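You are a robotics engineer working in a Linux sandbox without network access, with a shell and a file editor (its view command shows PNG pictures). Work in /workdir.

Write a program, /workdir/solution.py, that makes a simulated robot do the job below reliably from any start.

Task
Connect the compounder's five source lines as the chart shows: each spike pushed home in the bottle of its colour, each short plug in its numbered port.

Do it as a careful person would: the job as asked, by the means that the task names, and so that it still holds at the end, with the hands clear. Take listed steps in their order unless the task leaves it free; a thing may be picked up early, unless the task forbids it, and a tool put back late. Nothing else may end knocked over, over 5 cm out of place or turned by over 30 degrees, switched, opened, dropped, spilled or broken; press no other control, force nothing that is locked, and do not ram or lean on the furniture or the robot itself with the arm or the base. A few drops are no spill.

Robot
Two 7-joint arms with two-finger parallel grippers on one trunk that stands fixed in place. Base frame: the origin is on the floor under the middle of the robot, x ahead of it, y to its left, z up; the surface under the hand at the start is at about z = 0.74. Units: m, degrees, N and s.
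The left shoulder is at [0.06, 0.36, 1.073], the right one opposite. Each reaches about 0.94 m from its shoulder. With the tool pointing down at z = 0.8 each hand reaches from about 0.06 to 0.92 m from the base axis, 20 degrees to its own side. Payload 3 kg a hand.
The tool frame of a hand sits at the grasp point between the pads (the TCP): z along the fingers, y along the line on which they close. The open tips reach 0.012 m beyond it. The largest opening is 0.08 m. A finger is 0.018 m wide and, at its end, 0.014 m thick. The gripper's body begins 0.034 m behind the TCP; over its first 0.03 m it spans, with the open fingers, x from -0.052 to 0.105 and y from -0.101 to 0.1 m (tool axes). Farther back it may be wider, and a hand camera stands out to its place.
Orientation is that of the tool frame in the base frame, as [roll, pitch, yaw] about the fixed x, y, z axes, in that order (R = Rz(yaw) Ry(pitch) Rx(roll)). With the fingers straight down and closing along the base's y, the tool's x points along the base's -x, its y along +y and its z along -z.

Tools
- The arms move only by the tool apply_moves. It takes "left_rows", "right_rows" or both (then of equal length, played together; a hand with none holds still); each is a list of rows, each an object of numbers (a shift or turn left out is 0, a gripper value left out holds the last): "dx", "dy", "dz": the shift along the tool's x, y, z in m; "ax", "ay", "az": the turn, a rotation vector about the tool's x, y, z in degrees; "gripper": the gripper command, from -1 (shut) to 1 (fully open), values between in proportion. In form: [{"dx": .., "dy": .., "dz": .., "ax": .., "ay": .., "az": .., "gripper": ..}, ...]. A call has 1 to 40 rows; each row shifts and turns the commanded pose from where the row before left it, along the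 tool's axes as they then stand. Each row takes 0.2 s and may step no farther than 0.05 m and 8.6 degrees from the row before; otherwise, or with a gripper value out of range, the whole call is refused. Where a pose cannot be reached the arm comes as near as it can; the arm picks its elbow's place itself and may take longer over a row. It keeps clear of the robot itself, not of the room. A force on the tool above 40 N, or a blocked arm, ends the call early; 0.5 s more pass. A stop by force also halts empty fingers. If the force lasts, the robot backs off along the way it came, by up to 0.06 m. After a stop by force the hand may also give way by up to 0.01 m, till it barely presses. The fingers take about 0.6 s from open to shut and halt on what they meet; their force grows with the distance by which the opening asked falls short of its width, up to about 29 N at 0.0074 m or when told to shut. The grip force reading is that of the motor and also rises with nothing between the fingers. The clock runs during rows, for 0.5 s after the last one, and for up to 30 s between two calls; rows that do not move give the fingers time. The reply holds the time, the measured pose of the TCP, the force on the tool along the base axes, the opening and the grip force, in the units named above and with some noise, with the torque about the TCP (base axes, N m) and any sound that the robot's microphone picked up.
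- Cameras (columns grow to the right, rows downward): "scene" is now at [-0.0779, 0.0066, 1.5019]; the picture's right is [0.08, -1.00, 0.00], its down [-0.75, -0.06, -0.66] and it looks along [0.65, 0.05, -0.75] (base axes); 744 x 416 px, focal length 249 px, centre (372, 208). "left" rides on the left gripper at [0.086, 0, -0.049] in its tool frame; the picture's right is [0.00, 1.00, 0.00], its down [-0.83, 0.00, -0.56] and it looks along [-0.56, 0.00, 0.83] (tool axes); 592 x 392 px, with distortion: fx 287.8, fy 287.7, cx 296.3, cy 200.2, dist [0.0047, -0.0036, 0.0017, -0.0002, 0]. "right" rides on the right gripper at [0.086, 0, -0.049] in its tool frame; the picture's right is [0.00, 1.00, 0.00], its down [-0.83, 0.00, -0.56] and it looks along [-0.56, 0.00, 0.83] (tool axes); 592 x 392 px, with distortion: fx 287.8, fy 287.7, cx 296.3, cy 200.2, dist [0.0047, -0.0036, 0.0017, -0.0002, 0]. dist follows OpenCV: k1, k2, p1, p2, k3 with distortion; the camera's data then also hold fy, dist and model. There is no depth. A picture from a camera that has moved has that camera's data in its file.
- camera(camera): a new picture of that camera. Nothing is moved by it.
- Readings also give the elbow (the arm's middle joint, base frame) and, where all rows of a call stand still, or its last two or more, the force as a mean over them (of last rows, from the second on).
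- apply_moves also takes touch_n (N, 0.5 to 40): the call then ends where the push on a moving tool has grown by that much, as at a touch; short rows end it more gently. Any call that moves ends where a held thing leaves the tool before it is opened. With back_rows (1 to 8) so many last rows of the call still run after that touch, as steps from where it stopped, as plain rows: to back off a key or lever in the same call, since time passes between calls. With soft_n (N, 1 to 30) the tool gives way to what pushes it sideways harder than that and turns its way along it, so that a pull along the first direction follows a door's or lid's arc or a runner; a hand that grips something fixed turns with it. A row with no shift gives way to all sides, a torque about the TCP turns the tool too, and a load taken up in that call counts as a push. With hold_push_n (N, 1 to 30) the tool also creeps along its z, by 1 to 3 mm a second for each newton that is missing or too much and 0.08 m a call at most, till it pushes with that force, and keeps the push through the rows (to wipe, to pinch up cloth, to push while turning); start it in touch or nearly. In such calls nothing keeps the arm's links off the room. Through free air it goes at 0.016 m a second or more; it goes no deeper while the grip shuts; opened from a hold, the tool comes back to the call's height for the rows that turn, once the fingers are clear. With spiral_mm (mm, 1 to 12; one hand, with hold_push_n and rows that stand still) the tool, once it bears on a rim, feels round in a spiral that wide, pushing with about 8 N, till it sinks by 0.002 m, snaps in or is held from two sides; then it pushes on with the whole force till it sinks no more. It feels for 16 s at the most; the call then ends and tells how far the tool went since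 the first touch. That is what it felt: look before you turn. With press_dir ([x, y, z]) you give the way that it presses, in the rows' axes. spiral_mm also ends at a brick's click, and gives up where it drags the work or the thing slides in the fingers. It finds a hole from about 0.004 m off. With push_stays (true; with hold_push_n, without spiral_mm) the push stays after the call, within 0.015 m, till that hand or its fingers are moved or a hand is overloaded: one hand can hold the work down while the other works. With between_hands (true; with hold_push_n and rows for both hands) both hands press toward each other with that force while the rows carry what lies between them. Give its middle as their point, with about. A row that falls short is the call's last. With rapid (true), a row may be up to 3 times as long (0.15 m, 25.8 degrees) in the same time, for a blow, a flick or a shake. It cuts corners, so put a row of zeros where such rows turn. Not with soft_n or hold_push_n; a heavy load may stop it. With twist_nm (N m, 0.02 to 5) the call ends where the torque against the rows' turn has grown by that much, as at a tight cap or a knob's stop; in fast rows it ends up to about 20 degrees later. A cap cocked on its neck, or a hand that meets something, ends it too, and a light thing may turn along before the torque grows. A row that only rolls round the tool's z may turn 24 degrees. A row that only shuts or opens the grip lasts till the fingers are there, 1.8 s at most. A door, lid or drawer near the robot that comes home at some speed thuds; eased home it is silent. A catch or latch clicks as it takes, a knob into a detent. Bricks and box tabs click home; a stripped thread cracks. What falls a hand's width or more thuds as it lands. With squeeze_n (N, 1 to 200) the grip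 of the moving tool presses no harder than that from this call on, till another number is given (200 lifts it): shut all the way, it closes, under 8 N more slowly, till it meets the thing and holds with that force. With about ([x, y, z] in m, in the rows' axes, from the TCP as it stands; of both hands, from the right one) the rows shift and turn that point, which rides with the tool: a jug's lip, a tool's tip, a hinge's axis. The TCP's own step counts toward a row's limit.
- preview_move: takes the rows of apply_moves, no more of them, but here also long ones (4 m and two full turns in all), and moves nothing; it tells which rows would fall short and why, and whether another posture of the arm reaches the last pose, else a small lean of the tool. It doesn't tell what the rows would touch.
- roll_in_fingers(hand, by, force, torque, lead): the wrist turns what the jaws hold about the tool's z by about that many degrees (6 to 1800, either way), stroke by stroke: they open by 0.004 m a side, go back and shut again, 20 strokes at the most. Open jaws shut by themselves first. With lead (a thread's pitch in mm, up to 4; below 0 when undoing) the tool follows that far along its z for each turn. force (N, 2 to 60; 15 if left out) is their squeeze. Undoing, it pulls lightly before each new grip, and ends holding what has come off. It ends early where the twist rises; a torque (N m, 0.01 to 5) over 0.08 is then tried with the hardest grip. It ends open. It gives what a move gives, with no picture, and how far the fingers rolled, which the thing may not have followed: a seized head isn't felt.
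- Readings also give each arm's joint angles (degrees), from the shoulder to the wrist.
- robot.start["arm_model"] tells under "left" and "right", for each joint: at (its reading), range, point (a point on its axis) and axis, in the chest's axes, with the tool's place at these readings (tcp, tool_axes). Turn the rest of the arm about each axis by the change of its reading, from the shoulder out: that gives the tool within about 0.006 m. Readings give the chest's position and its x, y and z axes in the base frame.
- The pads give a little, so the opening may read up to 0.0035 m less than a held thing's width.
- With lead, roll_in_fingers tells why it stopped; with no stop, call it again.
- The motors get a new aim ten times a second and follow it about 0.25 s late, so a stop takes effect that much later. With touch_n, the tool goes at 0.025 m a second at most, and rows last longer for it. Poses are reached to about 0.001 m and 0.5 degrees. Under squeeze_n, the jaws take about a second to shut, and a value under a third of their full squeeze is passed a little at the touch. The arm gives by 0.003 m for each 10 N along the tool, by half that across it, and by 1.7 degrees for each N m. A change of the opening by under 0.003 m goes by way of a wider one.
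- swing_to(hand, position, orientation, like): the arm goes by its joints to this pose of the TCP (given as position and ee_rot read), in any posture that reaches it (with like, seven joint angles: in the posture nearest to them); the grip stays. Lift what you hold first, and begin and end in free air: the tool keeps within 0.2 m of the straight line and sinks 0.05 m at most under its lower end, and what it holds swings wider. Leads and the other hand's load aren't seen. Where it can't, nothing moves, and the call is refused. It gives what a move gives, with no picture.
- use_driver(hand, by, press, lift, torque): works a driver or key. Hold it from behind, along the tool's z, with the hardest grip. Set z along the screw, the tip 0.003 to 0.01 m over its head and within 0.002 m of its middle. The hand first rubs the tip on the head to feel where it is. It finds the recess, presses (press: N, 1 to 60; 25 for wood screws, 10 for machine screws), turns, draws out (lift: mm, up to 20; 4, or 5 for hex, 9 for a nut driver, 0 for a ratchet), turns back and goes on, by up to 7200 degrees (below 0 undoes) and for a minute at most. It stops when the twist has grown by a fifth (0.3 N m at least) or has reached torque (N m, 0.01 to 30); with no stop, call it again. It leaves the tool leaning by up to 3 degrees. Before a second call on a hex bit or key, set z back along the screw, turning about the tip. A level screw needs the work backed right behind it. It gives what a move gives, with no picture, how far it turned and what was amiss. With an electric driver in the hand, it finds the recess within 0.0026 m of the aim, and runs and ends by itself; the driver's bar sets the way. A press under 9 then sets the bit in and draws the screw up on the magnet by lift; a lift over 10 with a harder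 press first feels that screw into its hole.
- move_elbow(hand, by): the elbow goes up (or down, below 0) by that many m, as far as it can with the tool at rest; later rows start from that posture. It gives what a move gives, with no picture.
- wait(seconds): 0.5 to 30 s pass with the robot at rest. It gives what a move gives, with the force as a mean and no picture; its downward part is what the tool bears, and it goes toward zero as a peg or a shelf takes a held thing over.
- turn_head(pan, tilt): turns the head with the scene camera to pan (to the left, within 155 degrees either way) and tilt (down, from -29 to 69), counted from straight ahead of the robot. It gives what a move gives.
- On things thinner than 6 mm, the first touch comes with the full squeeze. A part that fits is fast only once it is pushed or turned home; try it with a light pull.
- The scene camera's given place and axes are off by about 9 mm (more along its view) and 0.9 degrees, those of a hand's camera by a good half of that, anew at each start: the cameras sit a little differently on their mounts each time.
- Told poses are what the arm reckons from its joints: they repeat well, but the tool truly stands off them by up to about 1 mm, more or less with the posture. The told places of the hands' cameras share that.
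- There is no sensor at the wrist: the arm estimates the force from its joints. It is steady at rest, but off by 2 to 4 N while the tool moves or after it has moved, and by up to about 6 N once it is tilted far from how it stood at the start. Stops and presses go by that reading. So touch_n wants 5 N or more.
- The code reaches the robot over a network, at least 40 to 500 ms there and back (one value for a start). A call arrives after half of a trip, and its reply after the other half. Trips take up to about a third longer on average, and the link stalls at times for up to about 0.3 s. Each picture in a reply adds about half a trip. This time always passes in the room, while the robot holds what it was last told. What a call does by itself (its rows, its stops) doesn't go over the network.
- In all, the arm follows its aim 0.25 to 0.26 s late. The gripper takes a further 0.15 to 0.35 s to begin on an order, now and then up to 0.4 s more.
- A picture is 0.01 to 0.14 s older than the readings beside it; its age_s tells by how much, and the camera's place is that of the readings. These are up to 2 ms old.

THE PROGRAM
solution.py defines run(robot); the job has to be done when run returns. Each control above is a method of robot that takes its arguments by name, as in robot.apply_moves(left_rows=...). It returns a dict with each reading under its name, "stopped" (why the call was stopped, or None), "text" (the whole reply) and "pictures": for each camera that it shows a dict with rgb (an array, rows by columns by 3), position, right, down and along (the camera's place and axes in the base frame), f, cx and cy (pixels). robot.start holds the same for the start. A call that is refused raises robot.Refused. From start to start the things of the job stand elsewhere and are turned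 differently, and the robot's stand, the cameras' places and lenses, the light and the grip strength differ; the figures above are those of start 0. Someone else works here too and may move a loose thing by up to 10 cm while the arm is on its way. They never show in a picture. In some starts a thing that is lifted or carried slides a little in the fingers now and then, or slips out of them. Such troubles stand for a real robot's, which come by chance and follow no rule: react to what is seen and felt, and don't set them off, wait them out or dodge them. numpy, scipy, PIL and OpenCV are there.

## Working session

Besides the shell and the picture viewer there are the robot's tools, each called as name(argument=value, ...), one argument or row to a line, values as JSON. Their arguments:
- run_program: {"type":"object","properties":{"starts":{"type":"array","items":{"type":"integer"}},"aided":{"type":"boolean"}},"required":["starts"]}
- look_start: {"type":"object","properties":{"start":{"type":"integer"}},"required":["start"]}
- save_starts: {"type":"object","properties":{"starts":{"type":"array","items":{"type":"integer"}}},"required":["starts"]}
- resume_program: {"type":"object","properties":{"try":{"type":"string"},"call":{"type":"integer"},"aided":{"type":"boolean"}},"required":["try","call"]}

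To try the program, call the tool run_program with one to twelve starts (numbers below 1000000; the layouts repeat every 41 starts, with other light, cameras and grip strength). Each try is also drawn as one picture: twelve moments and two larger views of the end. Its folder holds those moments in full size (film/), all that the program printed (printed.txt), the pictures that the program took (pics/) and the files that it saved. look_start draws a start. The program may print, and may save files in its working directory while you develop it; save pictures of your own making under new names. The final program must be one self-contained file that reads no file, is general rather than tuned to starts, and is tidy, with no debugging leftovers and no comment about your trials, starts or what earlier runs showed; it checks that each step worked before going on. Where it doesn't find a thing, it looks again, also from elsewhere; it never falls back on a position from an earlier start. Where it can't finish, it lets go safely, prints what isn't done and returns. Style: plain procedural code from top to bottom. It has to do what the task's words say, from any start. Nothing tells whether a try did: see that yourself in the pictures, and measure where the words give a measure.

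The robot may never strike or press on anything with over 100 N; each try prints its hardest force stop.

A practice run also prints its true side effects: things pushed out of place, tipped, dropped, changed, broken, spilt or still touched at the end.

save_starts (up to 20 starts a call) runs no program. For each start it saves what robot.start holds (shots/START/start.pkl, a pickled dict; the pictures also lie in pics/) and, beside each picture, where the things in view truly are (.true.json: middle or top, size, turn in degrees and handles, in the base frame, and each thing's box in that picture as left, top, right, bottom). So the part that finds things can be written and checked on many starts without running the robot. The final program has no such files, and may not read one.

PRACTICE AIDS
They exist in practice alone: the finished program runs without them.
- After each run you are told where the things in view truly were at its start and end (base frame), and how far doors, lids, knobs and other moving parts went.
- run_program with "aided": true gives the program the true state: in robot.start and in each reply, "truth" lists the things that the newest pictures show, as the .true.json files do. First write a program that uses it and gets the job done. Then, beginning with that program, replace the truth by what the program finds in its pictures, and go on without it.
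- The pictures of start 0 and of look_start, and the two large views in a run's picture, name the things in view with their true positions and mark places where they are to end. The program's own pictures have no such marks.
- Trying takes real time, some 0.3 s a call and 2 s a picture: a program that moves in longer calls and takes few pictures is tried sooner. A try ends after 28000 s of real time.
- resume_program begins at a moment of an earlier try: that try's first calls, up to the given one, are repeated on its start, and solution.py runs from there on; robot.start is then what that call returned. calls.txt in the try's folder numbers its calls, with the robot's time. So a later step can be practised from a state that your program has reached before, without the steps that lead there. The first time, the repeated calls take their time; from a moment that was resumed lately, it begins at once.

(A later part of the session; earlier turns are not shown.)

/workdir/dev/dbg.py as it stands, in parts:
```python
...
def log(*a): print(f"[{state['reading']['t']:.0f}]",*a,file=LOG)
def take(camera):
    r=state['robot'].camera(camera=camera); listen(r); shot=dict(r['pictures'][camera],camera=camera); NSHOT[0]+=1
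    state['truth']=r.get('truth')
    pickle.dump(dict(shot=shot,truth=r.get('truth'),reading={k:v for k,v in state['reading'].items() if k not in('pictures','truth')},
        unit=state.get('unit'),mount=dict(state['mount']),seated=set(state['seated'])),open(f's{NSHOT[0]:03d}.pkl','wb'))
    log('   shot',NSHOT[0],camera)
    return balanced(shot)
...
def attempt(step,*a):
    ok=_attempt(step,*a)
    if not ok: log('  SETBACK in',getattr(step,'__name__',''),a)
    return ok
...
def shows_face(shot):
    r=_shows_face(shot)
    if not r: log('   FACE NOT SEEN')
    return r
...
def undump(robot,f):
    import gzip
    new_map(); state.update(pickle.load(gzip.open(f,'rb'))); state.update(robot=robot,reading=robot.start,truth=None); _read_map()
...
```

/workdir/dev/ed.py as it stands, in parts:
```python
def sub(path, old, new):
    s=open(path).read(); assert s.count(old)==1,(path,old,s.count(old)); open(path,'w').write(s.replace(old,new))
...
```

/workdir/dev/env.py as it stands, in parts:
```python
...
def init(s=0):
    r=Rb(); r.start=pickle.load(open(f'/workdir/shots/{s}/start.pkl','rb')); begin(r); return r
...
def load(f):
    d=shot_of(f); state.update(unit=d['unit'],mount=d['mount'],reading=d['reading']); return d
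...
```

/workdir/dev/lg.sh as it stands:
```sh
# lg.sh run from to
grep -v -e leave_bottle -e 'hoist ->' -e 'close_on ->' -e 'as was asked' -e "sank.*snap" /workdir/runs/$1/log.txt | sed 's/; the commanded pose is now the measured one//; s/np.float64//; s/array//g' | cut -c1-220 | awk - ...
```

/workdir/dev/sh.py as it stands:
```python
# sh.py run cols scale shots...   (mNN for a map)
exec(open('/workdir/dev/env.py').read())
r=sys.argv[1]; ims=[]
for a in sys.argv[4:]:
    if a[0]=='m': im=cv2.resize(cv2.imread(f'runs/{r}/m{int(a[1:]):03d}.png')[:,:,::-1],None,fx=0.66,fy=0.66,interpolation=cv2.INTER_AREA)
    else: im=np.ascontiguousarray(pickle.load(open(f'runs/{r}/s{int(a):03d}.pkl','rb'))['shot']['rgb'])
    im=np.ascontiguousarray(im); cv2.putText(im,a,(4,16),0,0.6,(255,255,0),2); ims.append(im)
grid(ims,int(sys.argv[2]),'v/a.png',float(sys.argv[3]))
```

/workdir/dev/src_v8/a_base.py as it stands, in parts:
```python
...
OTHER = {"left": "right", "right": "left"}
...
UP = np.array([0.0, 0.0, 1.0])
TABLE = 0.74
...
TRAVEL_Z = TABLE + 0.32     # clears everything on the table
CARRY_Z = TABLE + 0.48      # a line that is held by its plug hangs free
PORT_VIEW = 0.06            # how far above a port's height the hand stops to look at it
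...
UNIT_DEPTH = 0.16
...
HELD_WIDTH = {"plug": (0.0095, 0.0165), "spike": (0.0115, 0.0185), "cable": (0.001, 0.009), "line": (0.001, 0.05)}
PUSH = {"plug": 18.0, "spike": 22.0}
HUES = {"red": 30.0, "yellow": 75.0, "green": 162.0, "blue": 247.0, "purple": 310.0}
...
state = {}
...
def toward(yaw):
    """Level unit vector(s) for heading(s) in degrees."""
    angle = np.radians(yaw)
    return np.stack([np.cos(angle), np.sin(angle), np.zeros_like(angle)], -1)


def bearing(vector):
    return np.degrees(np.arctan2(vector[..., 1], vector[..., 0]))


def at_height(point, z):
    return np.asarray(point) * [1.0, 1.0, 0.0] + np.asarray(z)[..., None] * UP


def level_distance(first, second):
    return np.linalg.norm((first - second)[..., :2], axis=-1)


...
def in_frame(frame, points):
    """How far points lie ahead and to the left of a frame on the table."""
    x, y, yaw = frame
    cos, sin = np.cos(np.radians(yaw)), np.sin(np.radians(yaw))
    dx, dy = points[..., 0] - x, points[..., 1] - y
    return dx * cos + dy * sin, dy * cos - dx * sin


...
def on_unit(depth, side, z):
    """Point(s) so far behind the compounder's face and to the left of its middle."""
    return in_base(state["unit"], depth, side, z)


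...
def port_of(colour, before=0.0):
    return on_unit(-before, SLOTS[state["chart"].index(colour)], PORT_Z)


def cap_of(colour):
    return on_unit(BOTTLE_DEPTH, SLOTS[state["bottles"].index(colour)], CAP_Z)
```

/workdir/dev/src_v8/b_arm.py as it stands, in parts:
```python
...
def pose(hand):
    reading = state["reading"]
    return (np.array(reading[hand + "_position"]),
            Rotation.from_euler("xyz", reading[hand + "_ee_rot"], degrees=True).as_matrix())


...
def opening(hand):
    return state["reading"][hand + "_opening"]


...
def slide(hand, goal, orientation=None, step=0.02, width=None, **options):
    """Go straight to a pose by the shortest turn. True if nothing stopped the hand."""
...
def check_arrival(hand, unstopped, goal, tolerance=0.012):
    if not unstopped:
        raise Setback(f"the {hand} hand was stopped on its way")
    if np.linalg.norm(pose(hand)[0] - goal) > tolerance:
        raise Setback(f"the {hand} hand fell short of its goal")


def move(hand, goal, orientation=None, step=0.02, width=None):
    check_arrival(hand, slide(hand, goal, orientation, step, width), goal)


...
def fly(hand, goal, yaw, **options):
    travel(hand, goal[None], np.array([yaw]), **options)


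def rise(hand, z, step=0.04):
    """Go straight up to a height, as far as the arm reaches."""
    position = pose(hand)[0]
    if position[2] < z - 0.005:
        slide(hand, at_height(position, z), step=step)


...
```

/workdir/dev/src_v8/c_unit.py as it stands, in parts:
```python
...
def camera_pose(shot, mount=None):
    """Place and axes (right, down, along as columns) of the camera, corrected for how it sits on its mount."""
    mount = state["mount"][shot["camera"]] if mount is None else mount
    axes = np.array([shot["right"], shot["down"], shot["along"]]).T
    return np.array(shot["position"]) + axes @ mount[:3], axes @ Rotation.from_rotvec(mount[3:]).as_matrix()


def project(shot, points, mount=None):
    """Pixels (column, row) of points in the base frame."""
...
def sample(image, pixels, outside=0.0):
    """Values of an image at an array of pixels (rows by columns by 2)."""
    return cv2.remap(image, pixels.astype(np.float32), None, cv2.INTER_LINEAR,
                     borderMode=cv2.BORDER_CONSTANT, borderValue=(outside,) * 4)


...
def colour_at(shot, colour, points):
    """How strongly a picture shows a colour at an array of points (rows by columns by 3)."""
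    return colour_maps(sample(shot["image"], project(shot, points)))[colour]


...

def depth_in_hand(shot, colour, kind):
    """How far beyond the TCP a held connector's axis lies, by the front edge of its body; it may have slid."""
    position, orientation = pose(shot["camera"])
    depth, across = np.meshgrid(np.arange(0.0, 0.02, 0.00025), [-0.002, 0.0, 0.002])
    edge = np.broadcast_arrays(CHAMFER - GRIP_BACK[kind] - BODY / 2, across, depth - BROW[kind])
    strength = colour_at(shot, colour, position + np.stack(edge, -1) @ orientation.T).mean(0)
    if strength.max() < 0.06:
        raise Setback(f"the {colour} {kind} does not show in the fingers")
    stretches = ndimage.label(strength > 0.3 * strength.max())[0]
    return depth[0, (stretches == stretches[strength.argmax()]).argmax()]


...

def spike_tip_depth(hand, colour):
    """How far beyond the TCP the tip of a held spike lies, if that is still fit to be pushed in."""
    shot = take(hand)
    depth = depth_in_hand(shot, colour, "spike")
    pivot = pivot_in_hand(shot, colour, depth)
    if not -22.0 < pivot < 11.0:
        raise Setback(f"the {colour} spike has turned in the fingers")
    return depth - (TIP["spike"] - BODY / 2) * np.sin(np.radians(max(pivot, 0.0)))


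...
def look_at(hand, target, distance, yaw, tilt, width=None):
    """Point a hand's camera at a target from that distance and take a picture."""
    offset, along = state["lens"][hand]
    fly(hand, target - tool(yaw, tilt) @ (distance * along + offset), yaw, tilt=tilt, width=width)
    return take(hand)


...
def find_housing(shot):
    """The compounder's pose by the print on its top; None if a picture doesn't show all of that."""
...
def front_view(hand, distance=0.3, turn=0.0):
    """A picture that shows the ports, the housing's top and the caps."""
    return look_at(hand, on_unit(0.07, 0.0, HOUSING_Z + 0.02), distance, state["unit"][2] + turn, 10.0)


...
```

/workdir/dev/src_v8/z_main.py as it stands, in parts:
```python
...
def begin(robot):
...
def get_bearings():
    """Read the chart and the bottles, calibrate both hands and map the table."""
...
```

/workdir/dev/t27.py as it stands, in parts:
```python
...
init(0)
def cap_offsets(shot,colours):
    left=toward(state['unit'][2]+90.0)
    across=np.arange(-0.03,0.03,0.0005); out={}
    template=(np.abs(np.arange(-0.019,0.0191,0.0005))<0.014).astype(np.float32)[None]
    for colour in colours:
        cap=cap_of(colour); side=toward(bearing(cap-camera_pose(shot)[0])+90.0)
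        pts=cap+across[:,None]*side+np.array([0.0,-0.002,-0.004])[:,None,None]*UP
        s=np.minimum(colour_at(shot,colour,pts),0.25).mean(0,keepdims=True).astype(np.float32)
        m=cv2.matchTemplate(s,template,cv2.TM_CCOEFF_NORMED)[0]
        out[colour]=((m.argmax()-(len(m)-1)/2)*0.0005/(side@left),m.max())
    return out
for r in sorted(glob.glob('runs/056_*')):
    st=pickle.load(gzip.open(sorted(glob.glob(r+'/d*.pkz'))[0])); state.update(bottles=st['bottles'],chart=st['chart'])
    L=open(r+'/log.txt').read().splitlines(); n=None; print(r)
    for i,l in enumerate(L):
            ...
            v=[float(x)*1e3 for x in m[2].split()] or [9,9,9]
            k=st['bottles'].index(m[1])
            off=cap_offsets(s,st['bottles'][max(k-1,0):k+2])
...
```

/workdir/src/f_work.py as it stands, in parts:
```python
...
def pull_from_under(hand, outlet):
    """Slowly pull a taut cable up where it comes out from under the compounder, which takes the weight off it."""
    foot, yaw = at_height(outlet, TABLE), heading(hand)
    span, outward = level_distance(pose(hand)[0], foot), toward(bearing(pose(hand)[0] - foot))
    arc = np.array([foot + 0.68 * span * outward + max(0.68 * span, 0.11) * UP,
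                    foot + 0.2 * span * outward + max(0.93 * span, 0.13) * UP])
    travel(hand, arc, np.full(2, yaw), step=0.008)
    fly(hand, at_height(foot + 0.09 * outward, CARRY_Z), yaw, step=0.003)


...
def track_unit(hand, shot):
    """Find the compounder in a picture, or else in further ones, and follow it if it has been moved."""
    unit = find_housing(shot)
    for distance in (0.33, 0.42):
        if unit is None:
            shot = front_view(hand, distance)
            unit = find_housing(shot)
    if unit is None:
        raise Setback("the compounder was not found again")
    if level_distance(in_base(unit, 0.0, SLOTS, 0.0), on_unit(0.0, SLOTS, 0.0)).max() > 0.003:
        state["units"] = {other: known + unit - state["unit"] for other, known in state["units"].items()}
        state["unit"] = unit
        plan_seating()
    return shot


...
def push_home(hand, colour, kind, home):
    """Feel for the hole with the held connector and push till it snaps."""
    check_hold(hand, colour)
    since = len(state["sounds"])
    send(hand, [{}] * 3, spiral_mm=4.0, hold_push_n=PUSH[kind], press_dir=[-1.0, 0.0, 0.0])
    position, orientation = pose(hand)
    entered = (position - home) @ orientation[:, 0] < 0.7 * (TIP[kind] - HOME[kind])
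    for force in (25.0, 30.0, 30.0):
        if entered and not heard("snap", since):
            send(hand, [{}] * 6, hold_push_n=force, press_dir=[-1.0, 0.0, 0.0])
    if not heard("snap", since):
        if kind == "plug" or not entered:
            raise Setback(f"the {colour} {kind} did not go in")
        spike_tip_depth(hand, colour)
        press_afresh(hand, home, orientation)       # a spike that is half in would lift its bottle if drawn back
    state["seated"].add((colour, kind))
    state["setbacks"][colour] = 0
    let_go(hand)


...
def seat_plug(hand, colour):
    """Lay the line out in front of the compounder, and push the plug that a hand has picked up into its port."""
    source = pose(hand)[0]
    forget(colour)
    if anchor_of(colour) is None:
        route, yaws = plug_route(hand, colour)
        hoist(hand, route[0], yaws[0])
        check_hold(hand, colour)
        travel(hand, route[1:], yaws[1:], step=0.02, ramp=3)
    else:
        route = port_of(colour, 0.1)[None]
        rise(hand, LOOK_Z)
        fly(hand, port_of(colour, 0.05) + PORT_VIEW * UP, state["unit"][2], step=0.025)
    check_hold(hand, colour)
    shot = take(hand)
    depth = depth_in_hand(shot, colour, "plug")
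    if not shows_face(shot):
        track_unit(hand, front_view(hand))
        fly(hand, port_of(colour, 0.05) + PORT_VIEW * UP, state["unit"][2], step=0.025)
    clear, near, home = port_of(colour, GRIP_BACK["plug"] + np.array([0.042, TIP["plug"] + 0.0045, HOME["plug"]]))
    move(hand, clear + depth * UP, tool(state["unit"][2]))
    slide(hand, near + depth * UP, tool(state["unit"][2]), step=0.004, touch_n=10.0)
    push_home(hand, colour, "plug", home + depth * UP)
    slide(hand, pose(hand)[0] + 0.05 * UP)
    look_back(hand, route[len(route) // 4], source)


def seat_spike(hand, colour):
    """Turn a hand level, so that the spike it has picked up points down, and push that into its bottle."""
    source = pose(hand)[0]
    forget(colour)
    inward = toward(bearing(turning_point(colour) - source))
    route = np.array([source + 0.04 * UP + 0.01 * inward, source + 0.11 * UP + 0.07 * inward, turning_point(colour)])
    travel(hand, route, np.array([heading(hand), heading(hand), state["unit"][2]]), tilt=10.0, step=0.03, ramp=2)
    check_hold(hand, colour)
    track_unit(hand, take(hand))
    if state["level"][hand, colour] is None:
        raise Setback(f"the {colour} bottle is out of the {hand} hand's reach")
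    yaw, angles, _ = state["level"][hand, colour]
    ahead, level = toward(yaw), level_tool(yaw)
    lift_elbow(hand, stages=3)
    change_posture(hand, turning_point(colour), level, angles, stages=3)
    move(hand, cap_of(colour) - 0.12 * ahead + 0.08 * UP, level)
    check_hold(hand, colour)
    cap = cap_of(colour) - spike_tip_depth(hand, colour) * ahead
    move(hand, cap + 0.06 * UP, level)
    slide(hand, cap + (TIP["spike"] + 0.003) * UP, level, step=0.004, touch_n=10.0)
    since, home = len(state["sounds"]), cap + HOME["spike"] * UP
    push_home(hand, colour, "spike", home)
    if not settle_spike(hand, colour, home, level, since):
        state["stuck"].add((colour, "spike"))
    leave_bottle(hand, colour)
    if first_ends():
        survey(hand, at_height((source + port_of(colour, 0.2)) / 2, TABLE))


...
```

```bash
cd /workdir; python - <<'E'
s=open('dev/t27.py').read()
a=s.index('def cap_offsets'); b=s.index('for r in sorted')
s=s[:a]+'''def caps_offset(shot):
    left, offsets = toward(state["unit"][2] + 90.0), np.arange(-0.012, 0.0121, 0.0005)
    contrast = 0.0
    for colour in HUES:
        across = toward(bearing(cap_of(colour) - camera_pose(shot)[0]) + 90.0)
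        rims = np.array([-0.016, -0.012, 0.012, 0.016])[:, None] * across - 0.003 * UP
        strength = colour_at(shot, colour, cap_of(colour) + offsets[:, None, None] * left + rims)
        contrast = contrast + np.minimum(strength, 0.5) @ [-1.0, 1.0, 1.0, -1.0]
    contrast=ndimage.gaussian_filter1d(contrast, 2.0)
    return offsets[contrast.argmax()],contrast.max()
'''+s[b:]
a=s.index("            k=st['bottles']")
s=s[:a]+'''            off,c=caps_offset(s)
            print(f'  {n}{h[0]} {-v[1]:+.1f}>{off*1e3:+.1f}({c:.1f})',end='')
'''
s=s.replace("n=None; print(r)","n=None; print('\\n',r[5:],end='')").replace("sorted(glob.glob('runs/056_*'))","sorted(glob.glob('runs/056_*')+glob.glob('runs/046_*'))")
open('dev/t27.py','w').write(s)
E
python dev/t27.py; cat >> dev/t25.py <<'E'
E
python - <<'E'
exec(open('/workdir/dev/env.py').read())
data=pickle.load(open('/workdir/dev/cal.pkl','rb'))
for w in (0,0.25,0.5):
  for kind in ('plug','spike'):
    E=[]
    for r,u,m,sg,obs in data:
        for h,k,dep,side,p in obs:
            U=u[h].copy(); U[2]+=w*(u[OTHER[h]][2]-U[2])
            if k==kind and '67' not in r: E.append(in_frame(U,p)[1]-side)
    print(w,kind,np.std(E)*1e3,np.abs(E).max()*1e3)
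E
```

```text
 046_start31  48r -0.7>+0.0(3.7)  52l -0.5>+1.5(3.0)  56r +0.2>+0.0(3.6)  60l -0.6>+2.0(3.4)  64l -0.8>+1.0(3.3)
 046_start32  57r -0.9>-1.5(4.2)  61l -0.4>+2.5(3.4)  68r -1.3>-1.0(4.0)  72l -0.3>+2.5(3.8)  76l -0.7>+2.0(3.9)
 046_start33  50r +0.5>-0.5(4.1)  54l +1.0>+0.5(3.1)  58r +0.4>-0.5(3.5)  62l +0.5>+0.5(3.5)  66l +0.8>+0.0(3.4)
 046_start34  87l +0.2>+0.0(3.6)  91r +0.9>-2.0(3.4)  95l -0.0>-0.5(3.6)  105l +1.5>+0.0(3.7)
 046_start35  50r +1.4>-0.5(3.6)  54l +0.9>+0.0(3.6)  58l +1.2>-0.5(3.9)  62r +2.1>-0.5(3.4)  66l +1.6>-1.0(3.1)
 046_start36  80r -0.5>+0.0(3.6)  90r -0.5>+0.0(3.4)  94r -0.3>+0.5(3.8)  111r -0.2>+0.5(3.6)  115r +0.2>+1.0(3.8)
 046_start37  46r -0.0>-1.5(3.6)  53l +0.6>+0.5(3.2)  65r +0.1>-0.5(3.3)  69r -0.1>-1.0(3.6)  131r +0.2>-1.5(3.2)
 046_start38  83l -1.2>+0.0(3.1)  87l -1.7>-0.5(4.0)  91r -0.0>-0.5(3.8)  98r -0.5>+0.0(3.9)  102l -1.3>+0.0(3.7)
 046_start39  60r +1.0>+0.0(4.0)  64l +0.3>+1.0(3.4)  68r +0.2>-0.5(3.7)  72l +0.6>+1.5(3.8)  76l +0.3>+1.0(3.7)
 046_start40  52l +0.2>+1.0(2.9)  59r -0.1>-1.0(3.4)  71r -0.5>-1.0(3.5)  75l +0.2>+0.0(3.3)  97l +0.0>+1.0(3.5)
 046_start61  65r -1.0>-2.0(3.4)  69l -0.7>+0.0(3.6)  79r -0.8>-2.0(3.4)  86l -0.5>+0.5(3.4)  90l -0.8>-0.5(3.6)
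 046_start62  49r -0.2>+0.5(3.5)  53l -1.4>+0.0(3.1)  57l -1.0>+0.0(3.5)  69l -1.5>-0.5(3.5)  73l -1.2>-0.5(3.3)
 056_start103  51r +0.3>-1.0(4.0)  56l +0.4>+1.0(3.0)  61r +0.4>-0.5(3.8)  66l +0.6>+1.0(3.2)  71l +0.6>+0.5(3.6)
 056_start67  49r +0.4>-1.0(3.2)  54r +1.1>-1.0(3.3)  59l -9.0>+9.5(2.9)  78l -9.0>+10.5(3.1)  131r +0.6>+1.0(3.5)
 056_start75  60l +1.4>+1.0(3.2)  65r +0.2>+0.0(3.2)  70l +0.8>+1.5(3.7)  77l +1.4>+2.0(2.5)
 056_start78  50r -0.0>-1.5(2.9)  58l -0.4>+0.0(3.9)  63l -0.4>+0.5(3.0)  68r -0.1>-2.0(2.6)  74r -0.6>-2.0(3.2)
 056_start80  52r -0.7>-0.5(3.6)  57l -0.9>+0.0(3.9)  62r +0.2>-0.5(4.0)  67l -0.9>+0.0(3.4)  72l -0.9>-0.5(3.5)
 056_start82  45r -0.0>+0.5(3.3)  50l -0.5>+1.5(2.7)  55r -0.1>+0.5(3.0)  60l -0.2>+1.5(3.5)  65r -0.2>+1.0(3.2)
 056_start83  44r -0.3>+0.0(3.9)  49r +0.1>-1.5(3.3)  54l +0.5>+2.0(3.6)  59l +0.1>+1.0(3.9)  64l +0.3>+2.5(3.4)
 056_start85  50r +0.3>+0.0(3.3)  58r +0.3>+1.0(2.6)  63r +0.9>-0.5(3.6)  68l +1.2>+1.0(3.3)  73l +1.1>+0.5(3.4)
 056_start87  47r -0.4>+0.0(3.2)  52l -1.1>+0.5(2.9)  57r +0.2>+0.5(3.5)  62l -0.9>+0.5(3.4)  67l -0.6>+0.0(3.1)
 056_start91  52l -0.1>-1.0(2.9)  62r +1.0>-0.5(3.6)  67l +0.1>-2.0(3.9)  72r +0.8>+0.0(3.6)  77l +0.3>-2.0(3.9)
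 056_start97  81r +0.1>-0.5(3.9)  86l -0.1>-1.5(3.7)  100l +0.3>-1.5(3.8)  110r +0.1>-0.5(3.5)  136l +0.3>-3.0(1.5)
 056_start99  54r +0.2>+0.0(3.6)  59l +1.0>+1.0(3.0)  64r +0.2>+0.5(3.2)  69l +0.9>+1.0(3.4)  74r +0.2>+0.0(3.8)0 plug 0.8801559840238642 1.800000000000017
0 spike 0.71053236085886 2.1000000000000116
0.25 plug 0.8801551687901803 1.7999918804584778
0.25 spike 0.7040902688649235 2.167594521042572
0.5 plug 0.8801527283226757 1.7999675218361086
0.5 spike 0.708026060541737 2.2352053317501936
```

```bash
cd /workdir; cat > dev/t28.py <<'E'
exec(open('/workdir/dev/env.py').read())
import re,gzip
init(0)
def row_offset(shot, kind):
    left, offsets = toward(state["unit"][2] + 90.0), np.arange(-0.015, 0.0151, 0.0005)
    contrast = 0.0
    for colour in HUES:
        if kind=='spike':
            across = toward(bearing(cap_of(colour) - camera_pose(shot)[0]) + 90.0)
            rims = cap_of(colour)+np.array([-0.016, -0.012, 0.012, 0.016])[:, None] * across - 0.003 * UP
            strength = np.minimum(colour_at(shot, colour, rims + offsets[:, None, None] * left),0.5)
        else:
            rims = port_of(colour)+np.array([-0.0115, -0.0075, 0.0075, 0.0115])[:, None] * left + 0.003*UP
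            strength = np.minimum(sample(shot['image'].max(2), project(shot, rims + offsets[:, None, None] * left)),0.5)
        contrast = contrast + strength @ [-1.0, 1.0, 1.0, -1.0]
    contrast=ndimage.gaussian_filter1d(contrast, 2.0)
    return offsets[contrast.argmax()],contrast.max()
for r in sorted(glob.glob('runs/056_*')+glob.glob('runs/046_*')):
    st=pickle.load(gzip.open(sorted(glob.glob(r+'/d*.pkz'))[0])); state.update(bottles=st['bottles'],chart=st['chart'])
    L=open(r+'/log.txt').read().splitlines(); n=None; print('\n',r[5:],end='')
    for i,l in enumerate(L):
        m=re.search(r'shot (\d+) (\w+)',l)
        if m and 'depth' in ''.join(L[i+1:i+2]) and n is None: n=int(m[1])
        if 'work_on' in l and 'FAIL' not in l: n=None
        m=re.search(r'pushed (\w+) plug \[(.*?)\]',l) or re.search(r'the (\w+) plug did not go in()',l)
        if m and n:
            d=load(f'{r}/s{n:03d}.pkl'); s=d['shot']; h=s['camera']; p,o=pose(h)
            v=[float(x)*1e3 for x in m[2].split()] or [9,9,9]
            off,c=row_offset(s,'plug')
            print(f'  {n}{h[0]} {v[1]:+.1f}>{off*1e3:+.1f}({c:.1f})',end='')
E
python dev/t28.py
```

```text
 046_start31  17r -0.6>-0.5(0.7)  21l -1.6>+0.5(0.6)  28l -1.5>+0.0(1.1)  31r -1.0>+0.0(1.6)  43l -1.7>+0.0(1.2)
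 046_start32  17r -1.3>-0.5(0.8)  26r -1.5>+0.0(1.0)  32r -1.3>+0.0(1.5)  39r -1.1>+0.0(1.8)  52l -0.2>+1.5(1.6)
 046_start33  20r +0.3>-0.5(0.8)  26l +0.8>-0.5(0.9)  32l +0.7>+0.0(1.3)  39r +0.4>+0.0(1.8)  45l +1.1>-0.5(1.3)
 046_start34  17r +0.3>+0.0(0.9)  24r +0.2>-0.5(1.0)  38l +0.2>+0.0(1.0)  44r +0.4>-0.5(1.5)
 046_start35  17r +0.8>+0.0(0.8)  21r +0.5>+0.0(1.3)  28l +1.5>+0.5(0.8)  38l +1.4>+0.0(1.7)  45l +1.3>+0.0(1.3)
 046_start36  20r -0.3>+0.5(0.7)  29r -0.4>-0.5(0.9)  33l -0.8>+0.0(1.3)  39l -0.9>+0.0(1.4)  71l -0.6>+0.5(1.2)  106r -0.1>-0.5(1.5)
 046_start37  17r +0.3>+0.5(0.6)  21r +0.6>+0.0(1.2)  25r +0.7>-0.5(1.2)  31l +1.1>-0.5(1.2)  41l +1.1>+0.0(1.8)  94r +9.0>+0.0(1.2)  127l +0.5>-1.0(2.3)
 046_start38  19r -0.4>-0.5(0.9)  25r +0.1>+0.0(1.4)  32l -1.3>-0.5(1.3)  47l -1.2>+0.0(0.8)  78r +0.0>+0.0(1.7)
 046_start39  17r -0.2>-1.5(1.2)  24l +0.3>-0.5(0.7)  34l +0.5>+0.0(1.4)  40r +0.2>-0.5(2.0)  47l +0.5>+0.0(1.6)
 046_start40  17r +0.0>-1.5(0.6)  27r -0.1>+0.5(1.2)  32l +0.0>+0.5(1.5)  40l -0.1>+0.5(1.3)  47r -0.1>+0.0(1.6)  93r +1.1>+1.5(1.0)
 046_start61  23r -0.4>+0.0(1.0)  27l -0.5>+0.0(1.3)  33l -0.4>+1.0(1.0)  40r -0.2>+0.0(1.6)  61l -0.7>+0.0(1.9)
 046_start62  20r -0.3>-1.0(1.0)  25l -1.4>-1.0(0.5)  32l -1.2>-0.5(1.0)  38r -0.0>-0.5(2.0)  44l -1.2>+0.5(1.4)
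 056_start103  20r +0.3>+0.5(1.2)  26l +1.2>+0.5(0.8)  33l +1.2>+0.5(1.4)  39r +0.5>+0.0(1.8)  46l +1.2>+0.5(1.6)
 056_start67  17r +0.5>-0.5(1.0)  24r +0.7>+0.0(1.0)  28r +0.6>+0.0(1.9)  34l +5.4>+2.0(1.4)  44r -0.2>-0.5(1.5)  118l +4.4>+3.0(1.6)
 056_start75  17r +0.6>+0.0(0.8)  24r +0.7>-0.5(1.1)  28r +0.8>+0.0(1.6)  34l +1.4>+0.0(0.9)  55r +0.8>-1.0(1.6)
 056_start78  21r -0.6>-0.5(1.0)  25r -0.7>+0.0(1.2)  29l -0.6>+0.0(1.6)  35l -0.7>+0.0(1.0)  45l -0.7>+0.0(1.3)
 056_start80  17r -1.0>-0.5(0.7)  24r -1.0>+0.0(0.8)  34l -1.0>+0.0(1.2)  41l -1.4>+0.0(1.5)  47l -1.1>-0.5(2.0)
 056_start82  19r -0.4>-1.0(0.6)  23l -1.7>+0.0(0.8)  30r -0.6>+0.0(1.6)  34l -1.3>+0.0(1.7)  40l -1.3>+0.0(1.6)
 056_start83  20l -0.6>-0.5(0.8)  23r -0.8>-0.5(1.6)  27r -0.6>-1.0(1.3)  33l -0.7>+0.0(1.3)  39r -0.4>-0.5(1.5)
 056_start85  21r +0.3>-0.5(0.7)  25l +1.0>+0.0(0.7)  32r +0.2>+0.0(1.8)  38r -0.2>+0.5(1.5)  45l +1.2>+0.0(1.5)
 056_start87  20r -0.5>+0.0(0.8)  23l -1.1>+0.5(0.8)  30l -1.0>+0.0(1.3)  35r -0.5>+0.0(1.5)  42l -0.5>+1.0(1.6)
 056_start91  20r +1.0>-0.5(0.9)  27l +0.7>+0.0(1.1)  37l +0.5>-0.5(0.7)  41l +1.1>+1.0(1.2)  47r +0.7>+0.0(1.8)
 056_start97  17r +0.8>-0.5(1.0)  21l +1.2>-1.0(0.6)  28r +0.8>+0.0(1.1)  32r +0.7>+0.0(1.6)  64l +0.8>+0.0(1.2)  123r +0.3>-0.5(1.7)
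 056_start99  23r +0.4>+0.5(1.1)  30l +1.8>+0.0(1.0)  37l +1.8>+1.0(1.6)  41l +1.7>+0.0(2.0)  49r -0.7>+0.0(1.6)
```

```bash
cd /workdir; cp -r src dev/src_v9; python - <<'E'
exec(open('/workdir/dev/ed.py').read())
sub('src/c_unit.py','''def depth_in_hand(shot, colour, kind):''','''def line_up(shot, kind):
    """Correct the compounder's place sideways, if a close picture shows the rims of the ports or caps clearly off."""
    left, offsets = toward(state["unit"][2] + 90.0), np.arange(-0.015, 0.0151, 0.0005)
    shifts, contrast = offsets[:, None, None] * left, 0.0
    for colour in HUES:
        if kind == "plug":
            rims = port_of(colour) + 0.003 * UP + np.outer([-0.0115, -0.0075, 0.0075, 0.0115], left)
            strength = sample(shot["image"].max(2), project(shot, rims + shifts))
        else:
            across = toward(bearing(cap_of(colour) - camera_pose(shot)[0]) + 90.0)
            rims = cap_of(colour) - 0.003 * UP + np.outer([-0.016, -0.012, 0.012, 0.016], across)
            strength = colour_at(shot, colour, rims + shifts)
        contrast = contrast + np.minimum(strength, 0.5) @ [-1.0, 1.0, 1.0, -1.0]
    offset = offsets[ndimage.gaussian_filter1d(contrast, 2.0).argmax()]
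    if abs(offset) > AIM_SCATTER[kind]:
        state["unit"] = state["unit"] + offset * left


def depth_in_hand(shot, colour, kind):''')
sub('src/a_base.py','''PUSH = {''','''AIM_SCATTER = {"plug": 0.0017, "spike": 0.0032}     # of where a close picture shows the holes to be
PUSH = {''')
sub('src/c_unit.py','''def spike_tip_depth(hand, colour):
    """How far beyond the TCP the tip of a held spike lies, if that is still fit to be pushed in."""
    shot = take(hand)
''','''def spike_tip_depth(shot, colour):
    """How far beyond the TCP the tip of a held spike lies, if that is still fit to be pushed in."""
''')
sub('src/f_work.py','''        spike_tip_depth(hand, colour)
        press_afresh''','''        spike_tip_depth(take(hand), colour)
        press_afresh''')
sub('src/f_work.py','''    cap = cap_of(colour) - spike_tip_depth(hand, colour) * ahead
''','''    shot = take(hand)
    line_up(shot, "spike")
    cap = cap_of(colour) - spike_tip_depth(shot, colour) * ahead
''')
sub('src/f_work.py','''    depth = depth_in_hand(shot, colour, "plug")
    if not shows_face(shot):
        track_unit(hand, front_view(hand))
        fly(hand, port_of(colour, 0.05) + PORT_VIEW * UP, state["unit"][2], step=0.025)
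''','''    if not shows_face(shot):
        track_unit(hand, front_view(hand))
        fly(hand, port_of(colour, 0.05) + PORT_VIEW * UP, state["unit"][2], step=0.025)
        shot = take(hand)
    line_up(shot, "plug")
    depth = depth_in_hand(shot, colour, "plug")
''')
sub('src/f_work.py','''    unit = find_housing(shot)
    for distance''','''    state["unit"] = state["units"][hand]
    unit = find_housing(shot)
    for distance''')
E
cat >> dev/dbg.py <<'E'
_line_up=line_up
def line_up(shot,kind):
    u=state['unit']; _line_up(shot,kind)
    if state['unit'] is not u: log('   LINED UP',kind,(np.array(in_frame(u,state['unit']))*1e3).round(1))
E
cat > dev/e35.py <<'E'
def tell(tag,hand,cam='left'):
    take(cam); T={t['name']:t for t in state['truth']}
    g=lambda n:(T[n]['centre'],T[n].get('yaw'),T[n].get('tilt')) if n in T else None
    log(tag,pose(hand)[0],state['reading'][hand+'_force'],opening(hand),g('phosphate bottle'),g('green line spike'),g('green line plug'))
    return np.linalg.norm(state['reading'][hand+'_force'])
def run(robot):
    undump(robot,'/workdir/runs/042_start26/d0098held.pkz'); colour='green'; hand='right'
    source = pose(hand)[0]
    move(hand, source + 0.01 * UP, step=0.01)
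    out=toward(state['unit'][2]-90); e=on_unit(0.005,-0.15,TABLE); r=level_distance(source,e)
    rise('left',TRAVEL_Z)
    look_at('left',on_unit(0.0,-0.1,TABLE+0.03),0.33,state['unit'][2],35.0)
    slide(hand,e+(r-0.01)*out+0.03*UP,step=0.01); tell('round',hand)
    for a,b in ((30,105),(45,120),(60,140)):
        d=np.cos(np.radians(a))*toward(state['unit'][2]-b)+np.sin(np.radians(a))*UP
        slide(hand,e+(r-0.01)*d+0.01*UP,step=0.01)
    tell('up',hand)
    for i in range(10):
        ok=slide(hand,pose(hand)[0]+0.03*d,step=0.003)
        if tell('pull',hand)>35 or not ok: break
    tell('end',hand,'scene')
E
sh dev/build.sh dev/e35.py
```

```text
(no output)
```

resume_program(
  try="042_start26",
  call=50,
  aided=true,
)

```text
start 26: the program ran to its end; ended at 154 s after 30 calls; force stops 0; side effects: sl green line is still touched; picture: runs/058_start26/film.png
truly, at the start (base frame, m): red source line middle [0.704, -0.196, 0.743]; red line spike middle [0.831, -0.162, 0.747], turned -85.0 degrees; red line plug middle [0.833, -0.206, 0.746], turned -85.0 degrees; yellow source line middle [0.519, 0.471, 0.743]; yellow line spike middle [0.65, 0.481, 0.747], turned -95.0 degrees; yellow line plug middle [0.643, 0.438, 0.746], turned -95.0 degrees; blue source line middle [0.628, -0.273, 0.743]; blue line spike middle [0.759, -0.275, 0.747], turned -101.0 degrees; blue line plug middle [0.748, -0.318, 0.746], turned -101.0 degrees; green source line middle [0.657, -0.047, 0.743]; green line spike middle [0.778, -0.099, 0.747], turned -123.0 degrees; green line plug middle [0.751, -0.135, 0.746], turned -123.0 degrees; purple source line middle [0.573, 0.381, 0.743]; purple line spike middle [0.704, 0.374, 0.747], turned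 -103.0 degrees; purple line plug middle [0.691, 0.331, 0.746], turned -103.0 degrees; potassium bottle middle [0.672, 0.249, 0.814], turned -83.0 degrees
truly, at the end (base frame, m): red source line middle [0.704, -0.196, 0.743]; red line spike middle [0.831, -0.162, 0.747], turned -85.0 degrees; red line plug middle [0.833, -0.206, 0.746], turned -85.0 degrees; yellow source line middle [0.519, 0.471, 0.743]; yellow line spike middle [0.65, 0.481, 0.747], turned -95.0 degrees; yellow line plug middle [0.643, 0.438, 0.746], turned -95.0 degrees; blue source line middle [0.625, -0.29, 0.743]; blue line spike middle [0.757, -0.273, 0.747], turned -94.0 degrees; blue line plug middle [0.749, -0.317, 0.746], turned -95.0 degrees; green source line middle [0.421, -0.187, 0.956]; green line spike middle [0.454, -0.22, 0.754], turned -151.0 degrees; green line plug middle [0.475, -0.215, 1.126], turned -133.0 degrees; purple source line middle [0.573, 0.381, 0.743]; purple line spike middle [0.704, 0.374, 0.747], turned -103.0 degrees; phosphate bottle middle [0.652, 0.022, 0.814], turned -96.0 degrees; nutrition compounder middle [0.615, 0.139, 0.771], turned -94.0 degrees
```

```bash
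cd /workdir; sh dev/lg.sh 058_start26; python dev/sh.py 058_start26 4 0.75 2 3 4 5 6 7 8 9 10 11 12 13
```

```text
(1) (2) [110] round [ 0.6011 -0.1661  0.7705] [2.7, -2.3, 1.5] 0.0029 ([0.698, 0.022, 0.815], -83.0, 0) ([0.778, -0.099, 0.747], -123.0, 90) ([0.642, -0.191, 0.76], -121.0, 86)
(3) [117] up [ 0.5357 -0.0773  0.8718] [0.8, -1.1, -2.0] 0.0029 ([0.698, 0.022, 0.815], -83.0, 0) ([0.778, -0.099, 0.747], -123.0, 90) ([0.576, -0.104, 0.863], -122.0, 88)
(4) [121] pull [ 0.5257 -0.0871  0.8898] [6.9, 6.9, -21.1] 0.0031 ([0.68, 0.022, 0.815], -88.0, 0) ([0.761, -0.089, 0.747], -118.0, 90) ([0.566, -0.113, 0.881], -122.0, 88)
(5) [124] pull [ 0.5157 -0.0968  0.917 ] [5.5, 6.9, -16.8] 0.0029 ([0.671, 0.022, 0.815], -90.0, 0) ([0.728, -0.069, 0.748], -128.0, 90) ([0.556, -0.124, 0.908], -122.0, 88)
(6) [128] pull [ 0.5059 -0.1077  0.9425] [8.3, 8.3, -21.3] 0.0029 ([0.671, 0.022, 0.815], -90.0, 0) ([0.709, -0.05, 0.75], -123.0, 95) ([0.546, -0.134, 0.934], -122.0, 88)
(7) [132] pull [ 0.4959 -0.119   0.9684] [6.9, 7.1, -20.8] 0.0029 ([0.669, 0.022, 0.815], -90.0, 0) ([0.681, -0.037, 0.752], -117.0, 101) ([0.536, -0.145, 0.96], -122.0, 88)
(8) [135] pull [ 0.4858 -0.1293  0.994 ] [6.7, 9.6, -23.1] 0.0029 ([0.66, 0.023, 0.816], -92.0, 0) ([0.638, -0.036, 0.755], -131.0, 109) ([0.526, -0.156, 0.985], -122.0, 88)
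(9) [139] pull [ 0.4758 -0.1402  1.0205] [5.8, 9.1, -22.1] 0.0029 ([0.66, 0.023, 0.816], -92.0, 1) ([0.595, -0.038, 0.754], -155.0, 107) ([0.516, -0.167, 1.012], -122.0, 88)
(10) [142] pull [ 0.4656 -0.152   1.0469] [7.9, 8.9, -20.5] 0.0029 ([0.657, 0.026, 0.825], -93.0, 3) ([0.6, 0.005, 0.747], -112.0, 90) ([0.506, -0.178, 1.038], -122.0, 88)
(11) [146] pull [ 0.4558 -0.1637  1.0771] [5.5, 5.2, -14.5] 0.0029 ([0.657, 0.026, 0.826], -92.0, 3) ([0.58, 0.027, 0.747], -57.0, 88) ([0.496, -0.19, 1.068], -122.0, 88)
(12) [149] pull [ 0.4458 -0.1772  1.1082] [1.7, -1.3, -1.3] 0.0029 ([0.652, 0.022, 0.814], -96.0, 0) ([0.453, -0.239, 0.749], -175.0, 73) ([0.486, -0.204, 1.101], -136.0, 91)
(13) [153] pull [ 0.4351 -0.1881  1.1336] [0.9, -1.0, -0.6] 0.0029 ([0.652, 0.022, 0.814], -96.0, 0) ([0.455, -0.22, 0.754], -151.0, 58) ([0.475, -0.215, 1.126], -133.0, 91)
(14) [153] end [ 0.4351 -0.1881  1.1336] [0.9, -1.0, -0.6] 0.0029 ([0.652, 0.022, 0.814], -96.0, 0) ([0.454, -0.22, 0.754], -151.0, 58) ([0.475, -0.215, 1.126], -133.0, 91)
```

View /workdir/v/a.png

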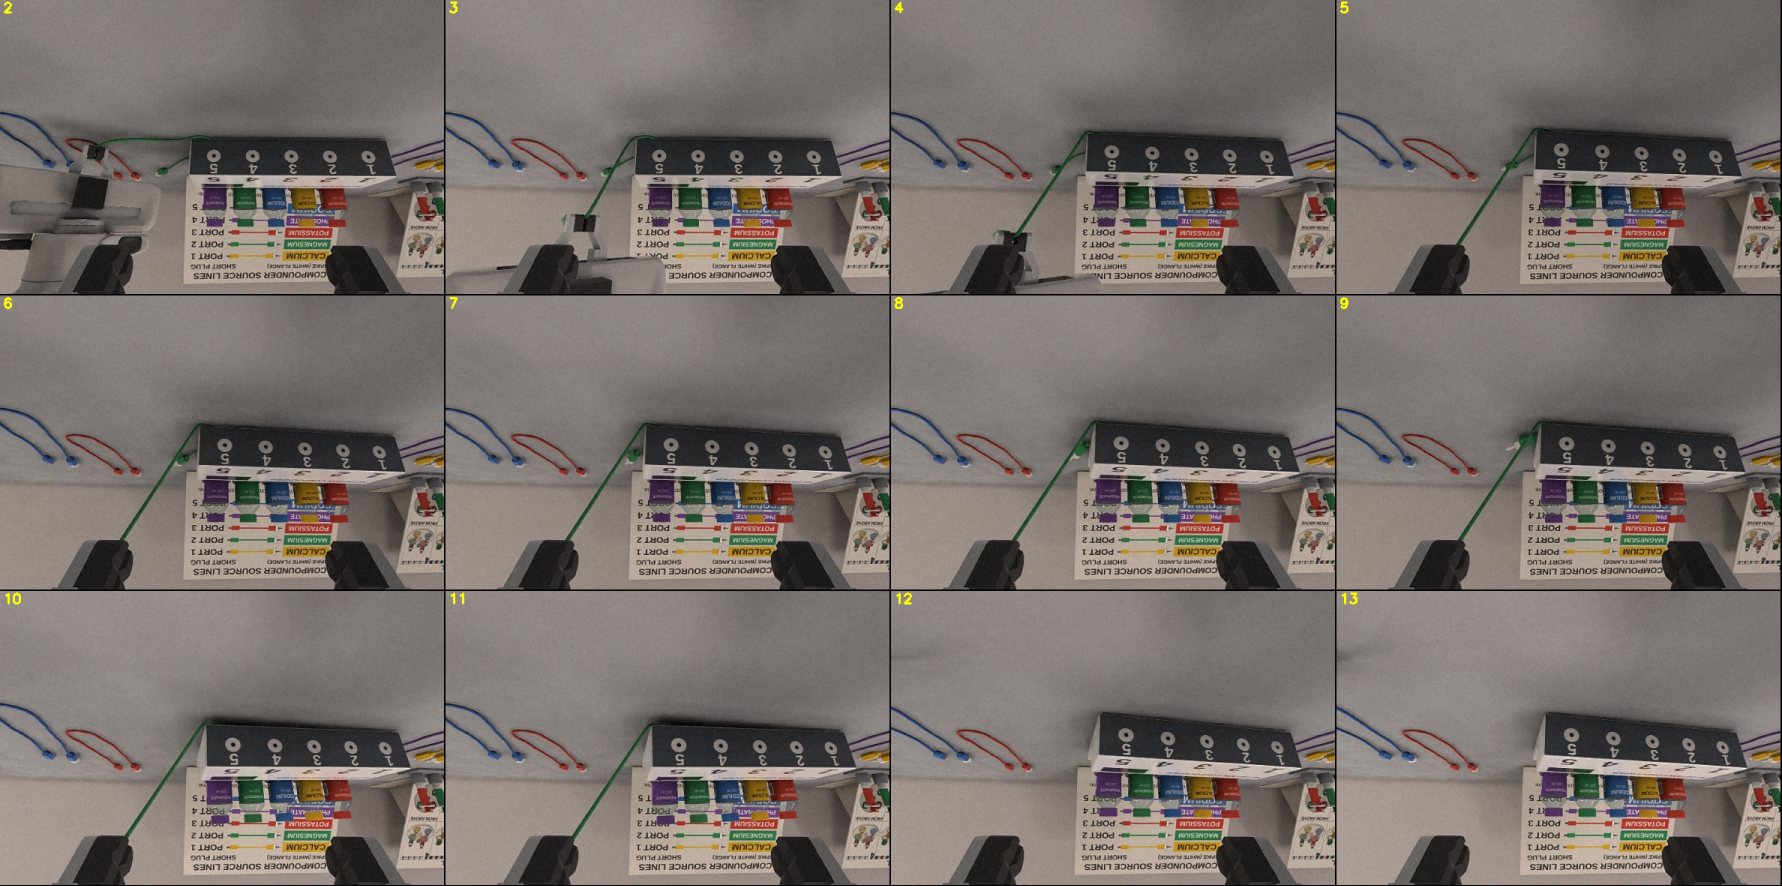

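```bash
cd /workdir; python - <<'E'
exec(open('/workdir/dev/ed.py').read())
sub('src/f_work.py','''    fly(hand, at_height(foot + 0.09 * outward, CARRY_Z), yaw, step=0.003)
''','''    top = at_height(foot + 0.07 * toward(bearing(foot - on_unit(UNIT_DEPTH, 0.0, 0.0))), CARRY_Z)
    check_arrival(hand, any(slide(hand, top, step=0.003) for _ in range(3)), top)
''')
E
cat > dev/e36.py <<'E'
def run(robot):
    begin(robot); get_bearings()
    for _ in range(5):
        if ('green','plug') in state['seated']: break
        if not attempt(work_on,'green','plug'):
            state['setbacks']['green']+=1; attempt(tidy_up); attempt(check_seats); attempt(survey_table)
E
sh dev/build.sh dev/e36.py
```

```text
(no output)
```

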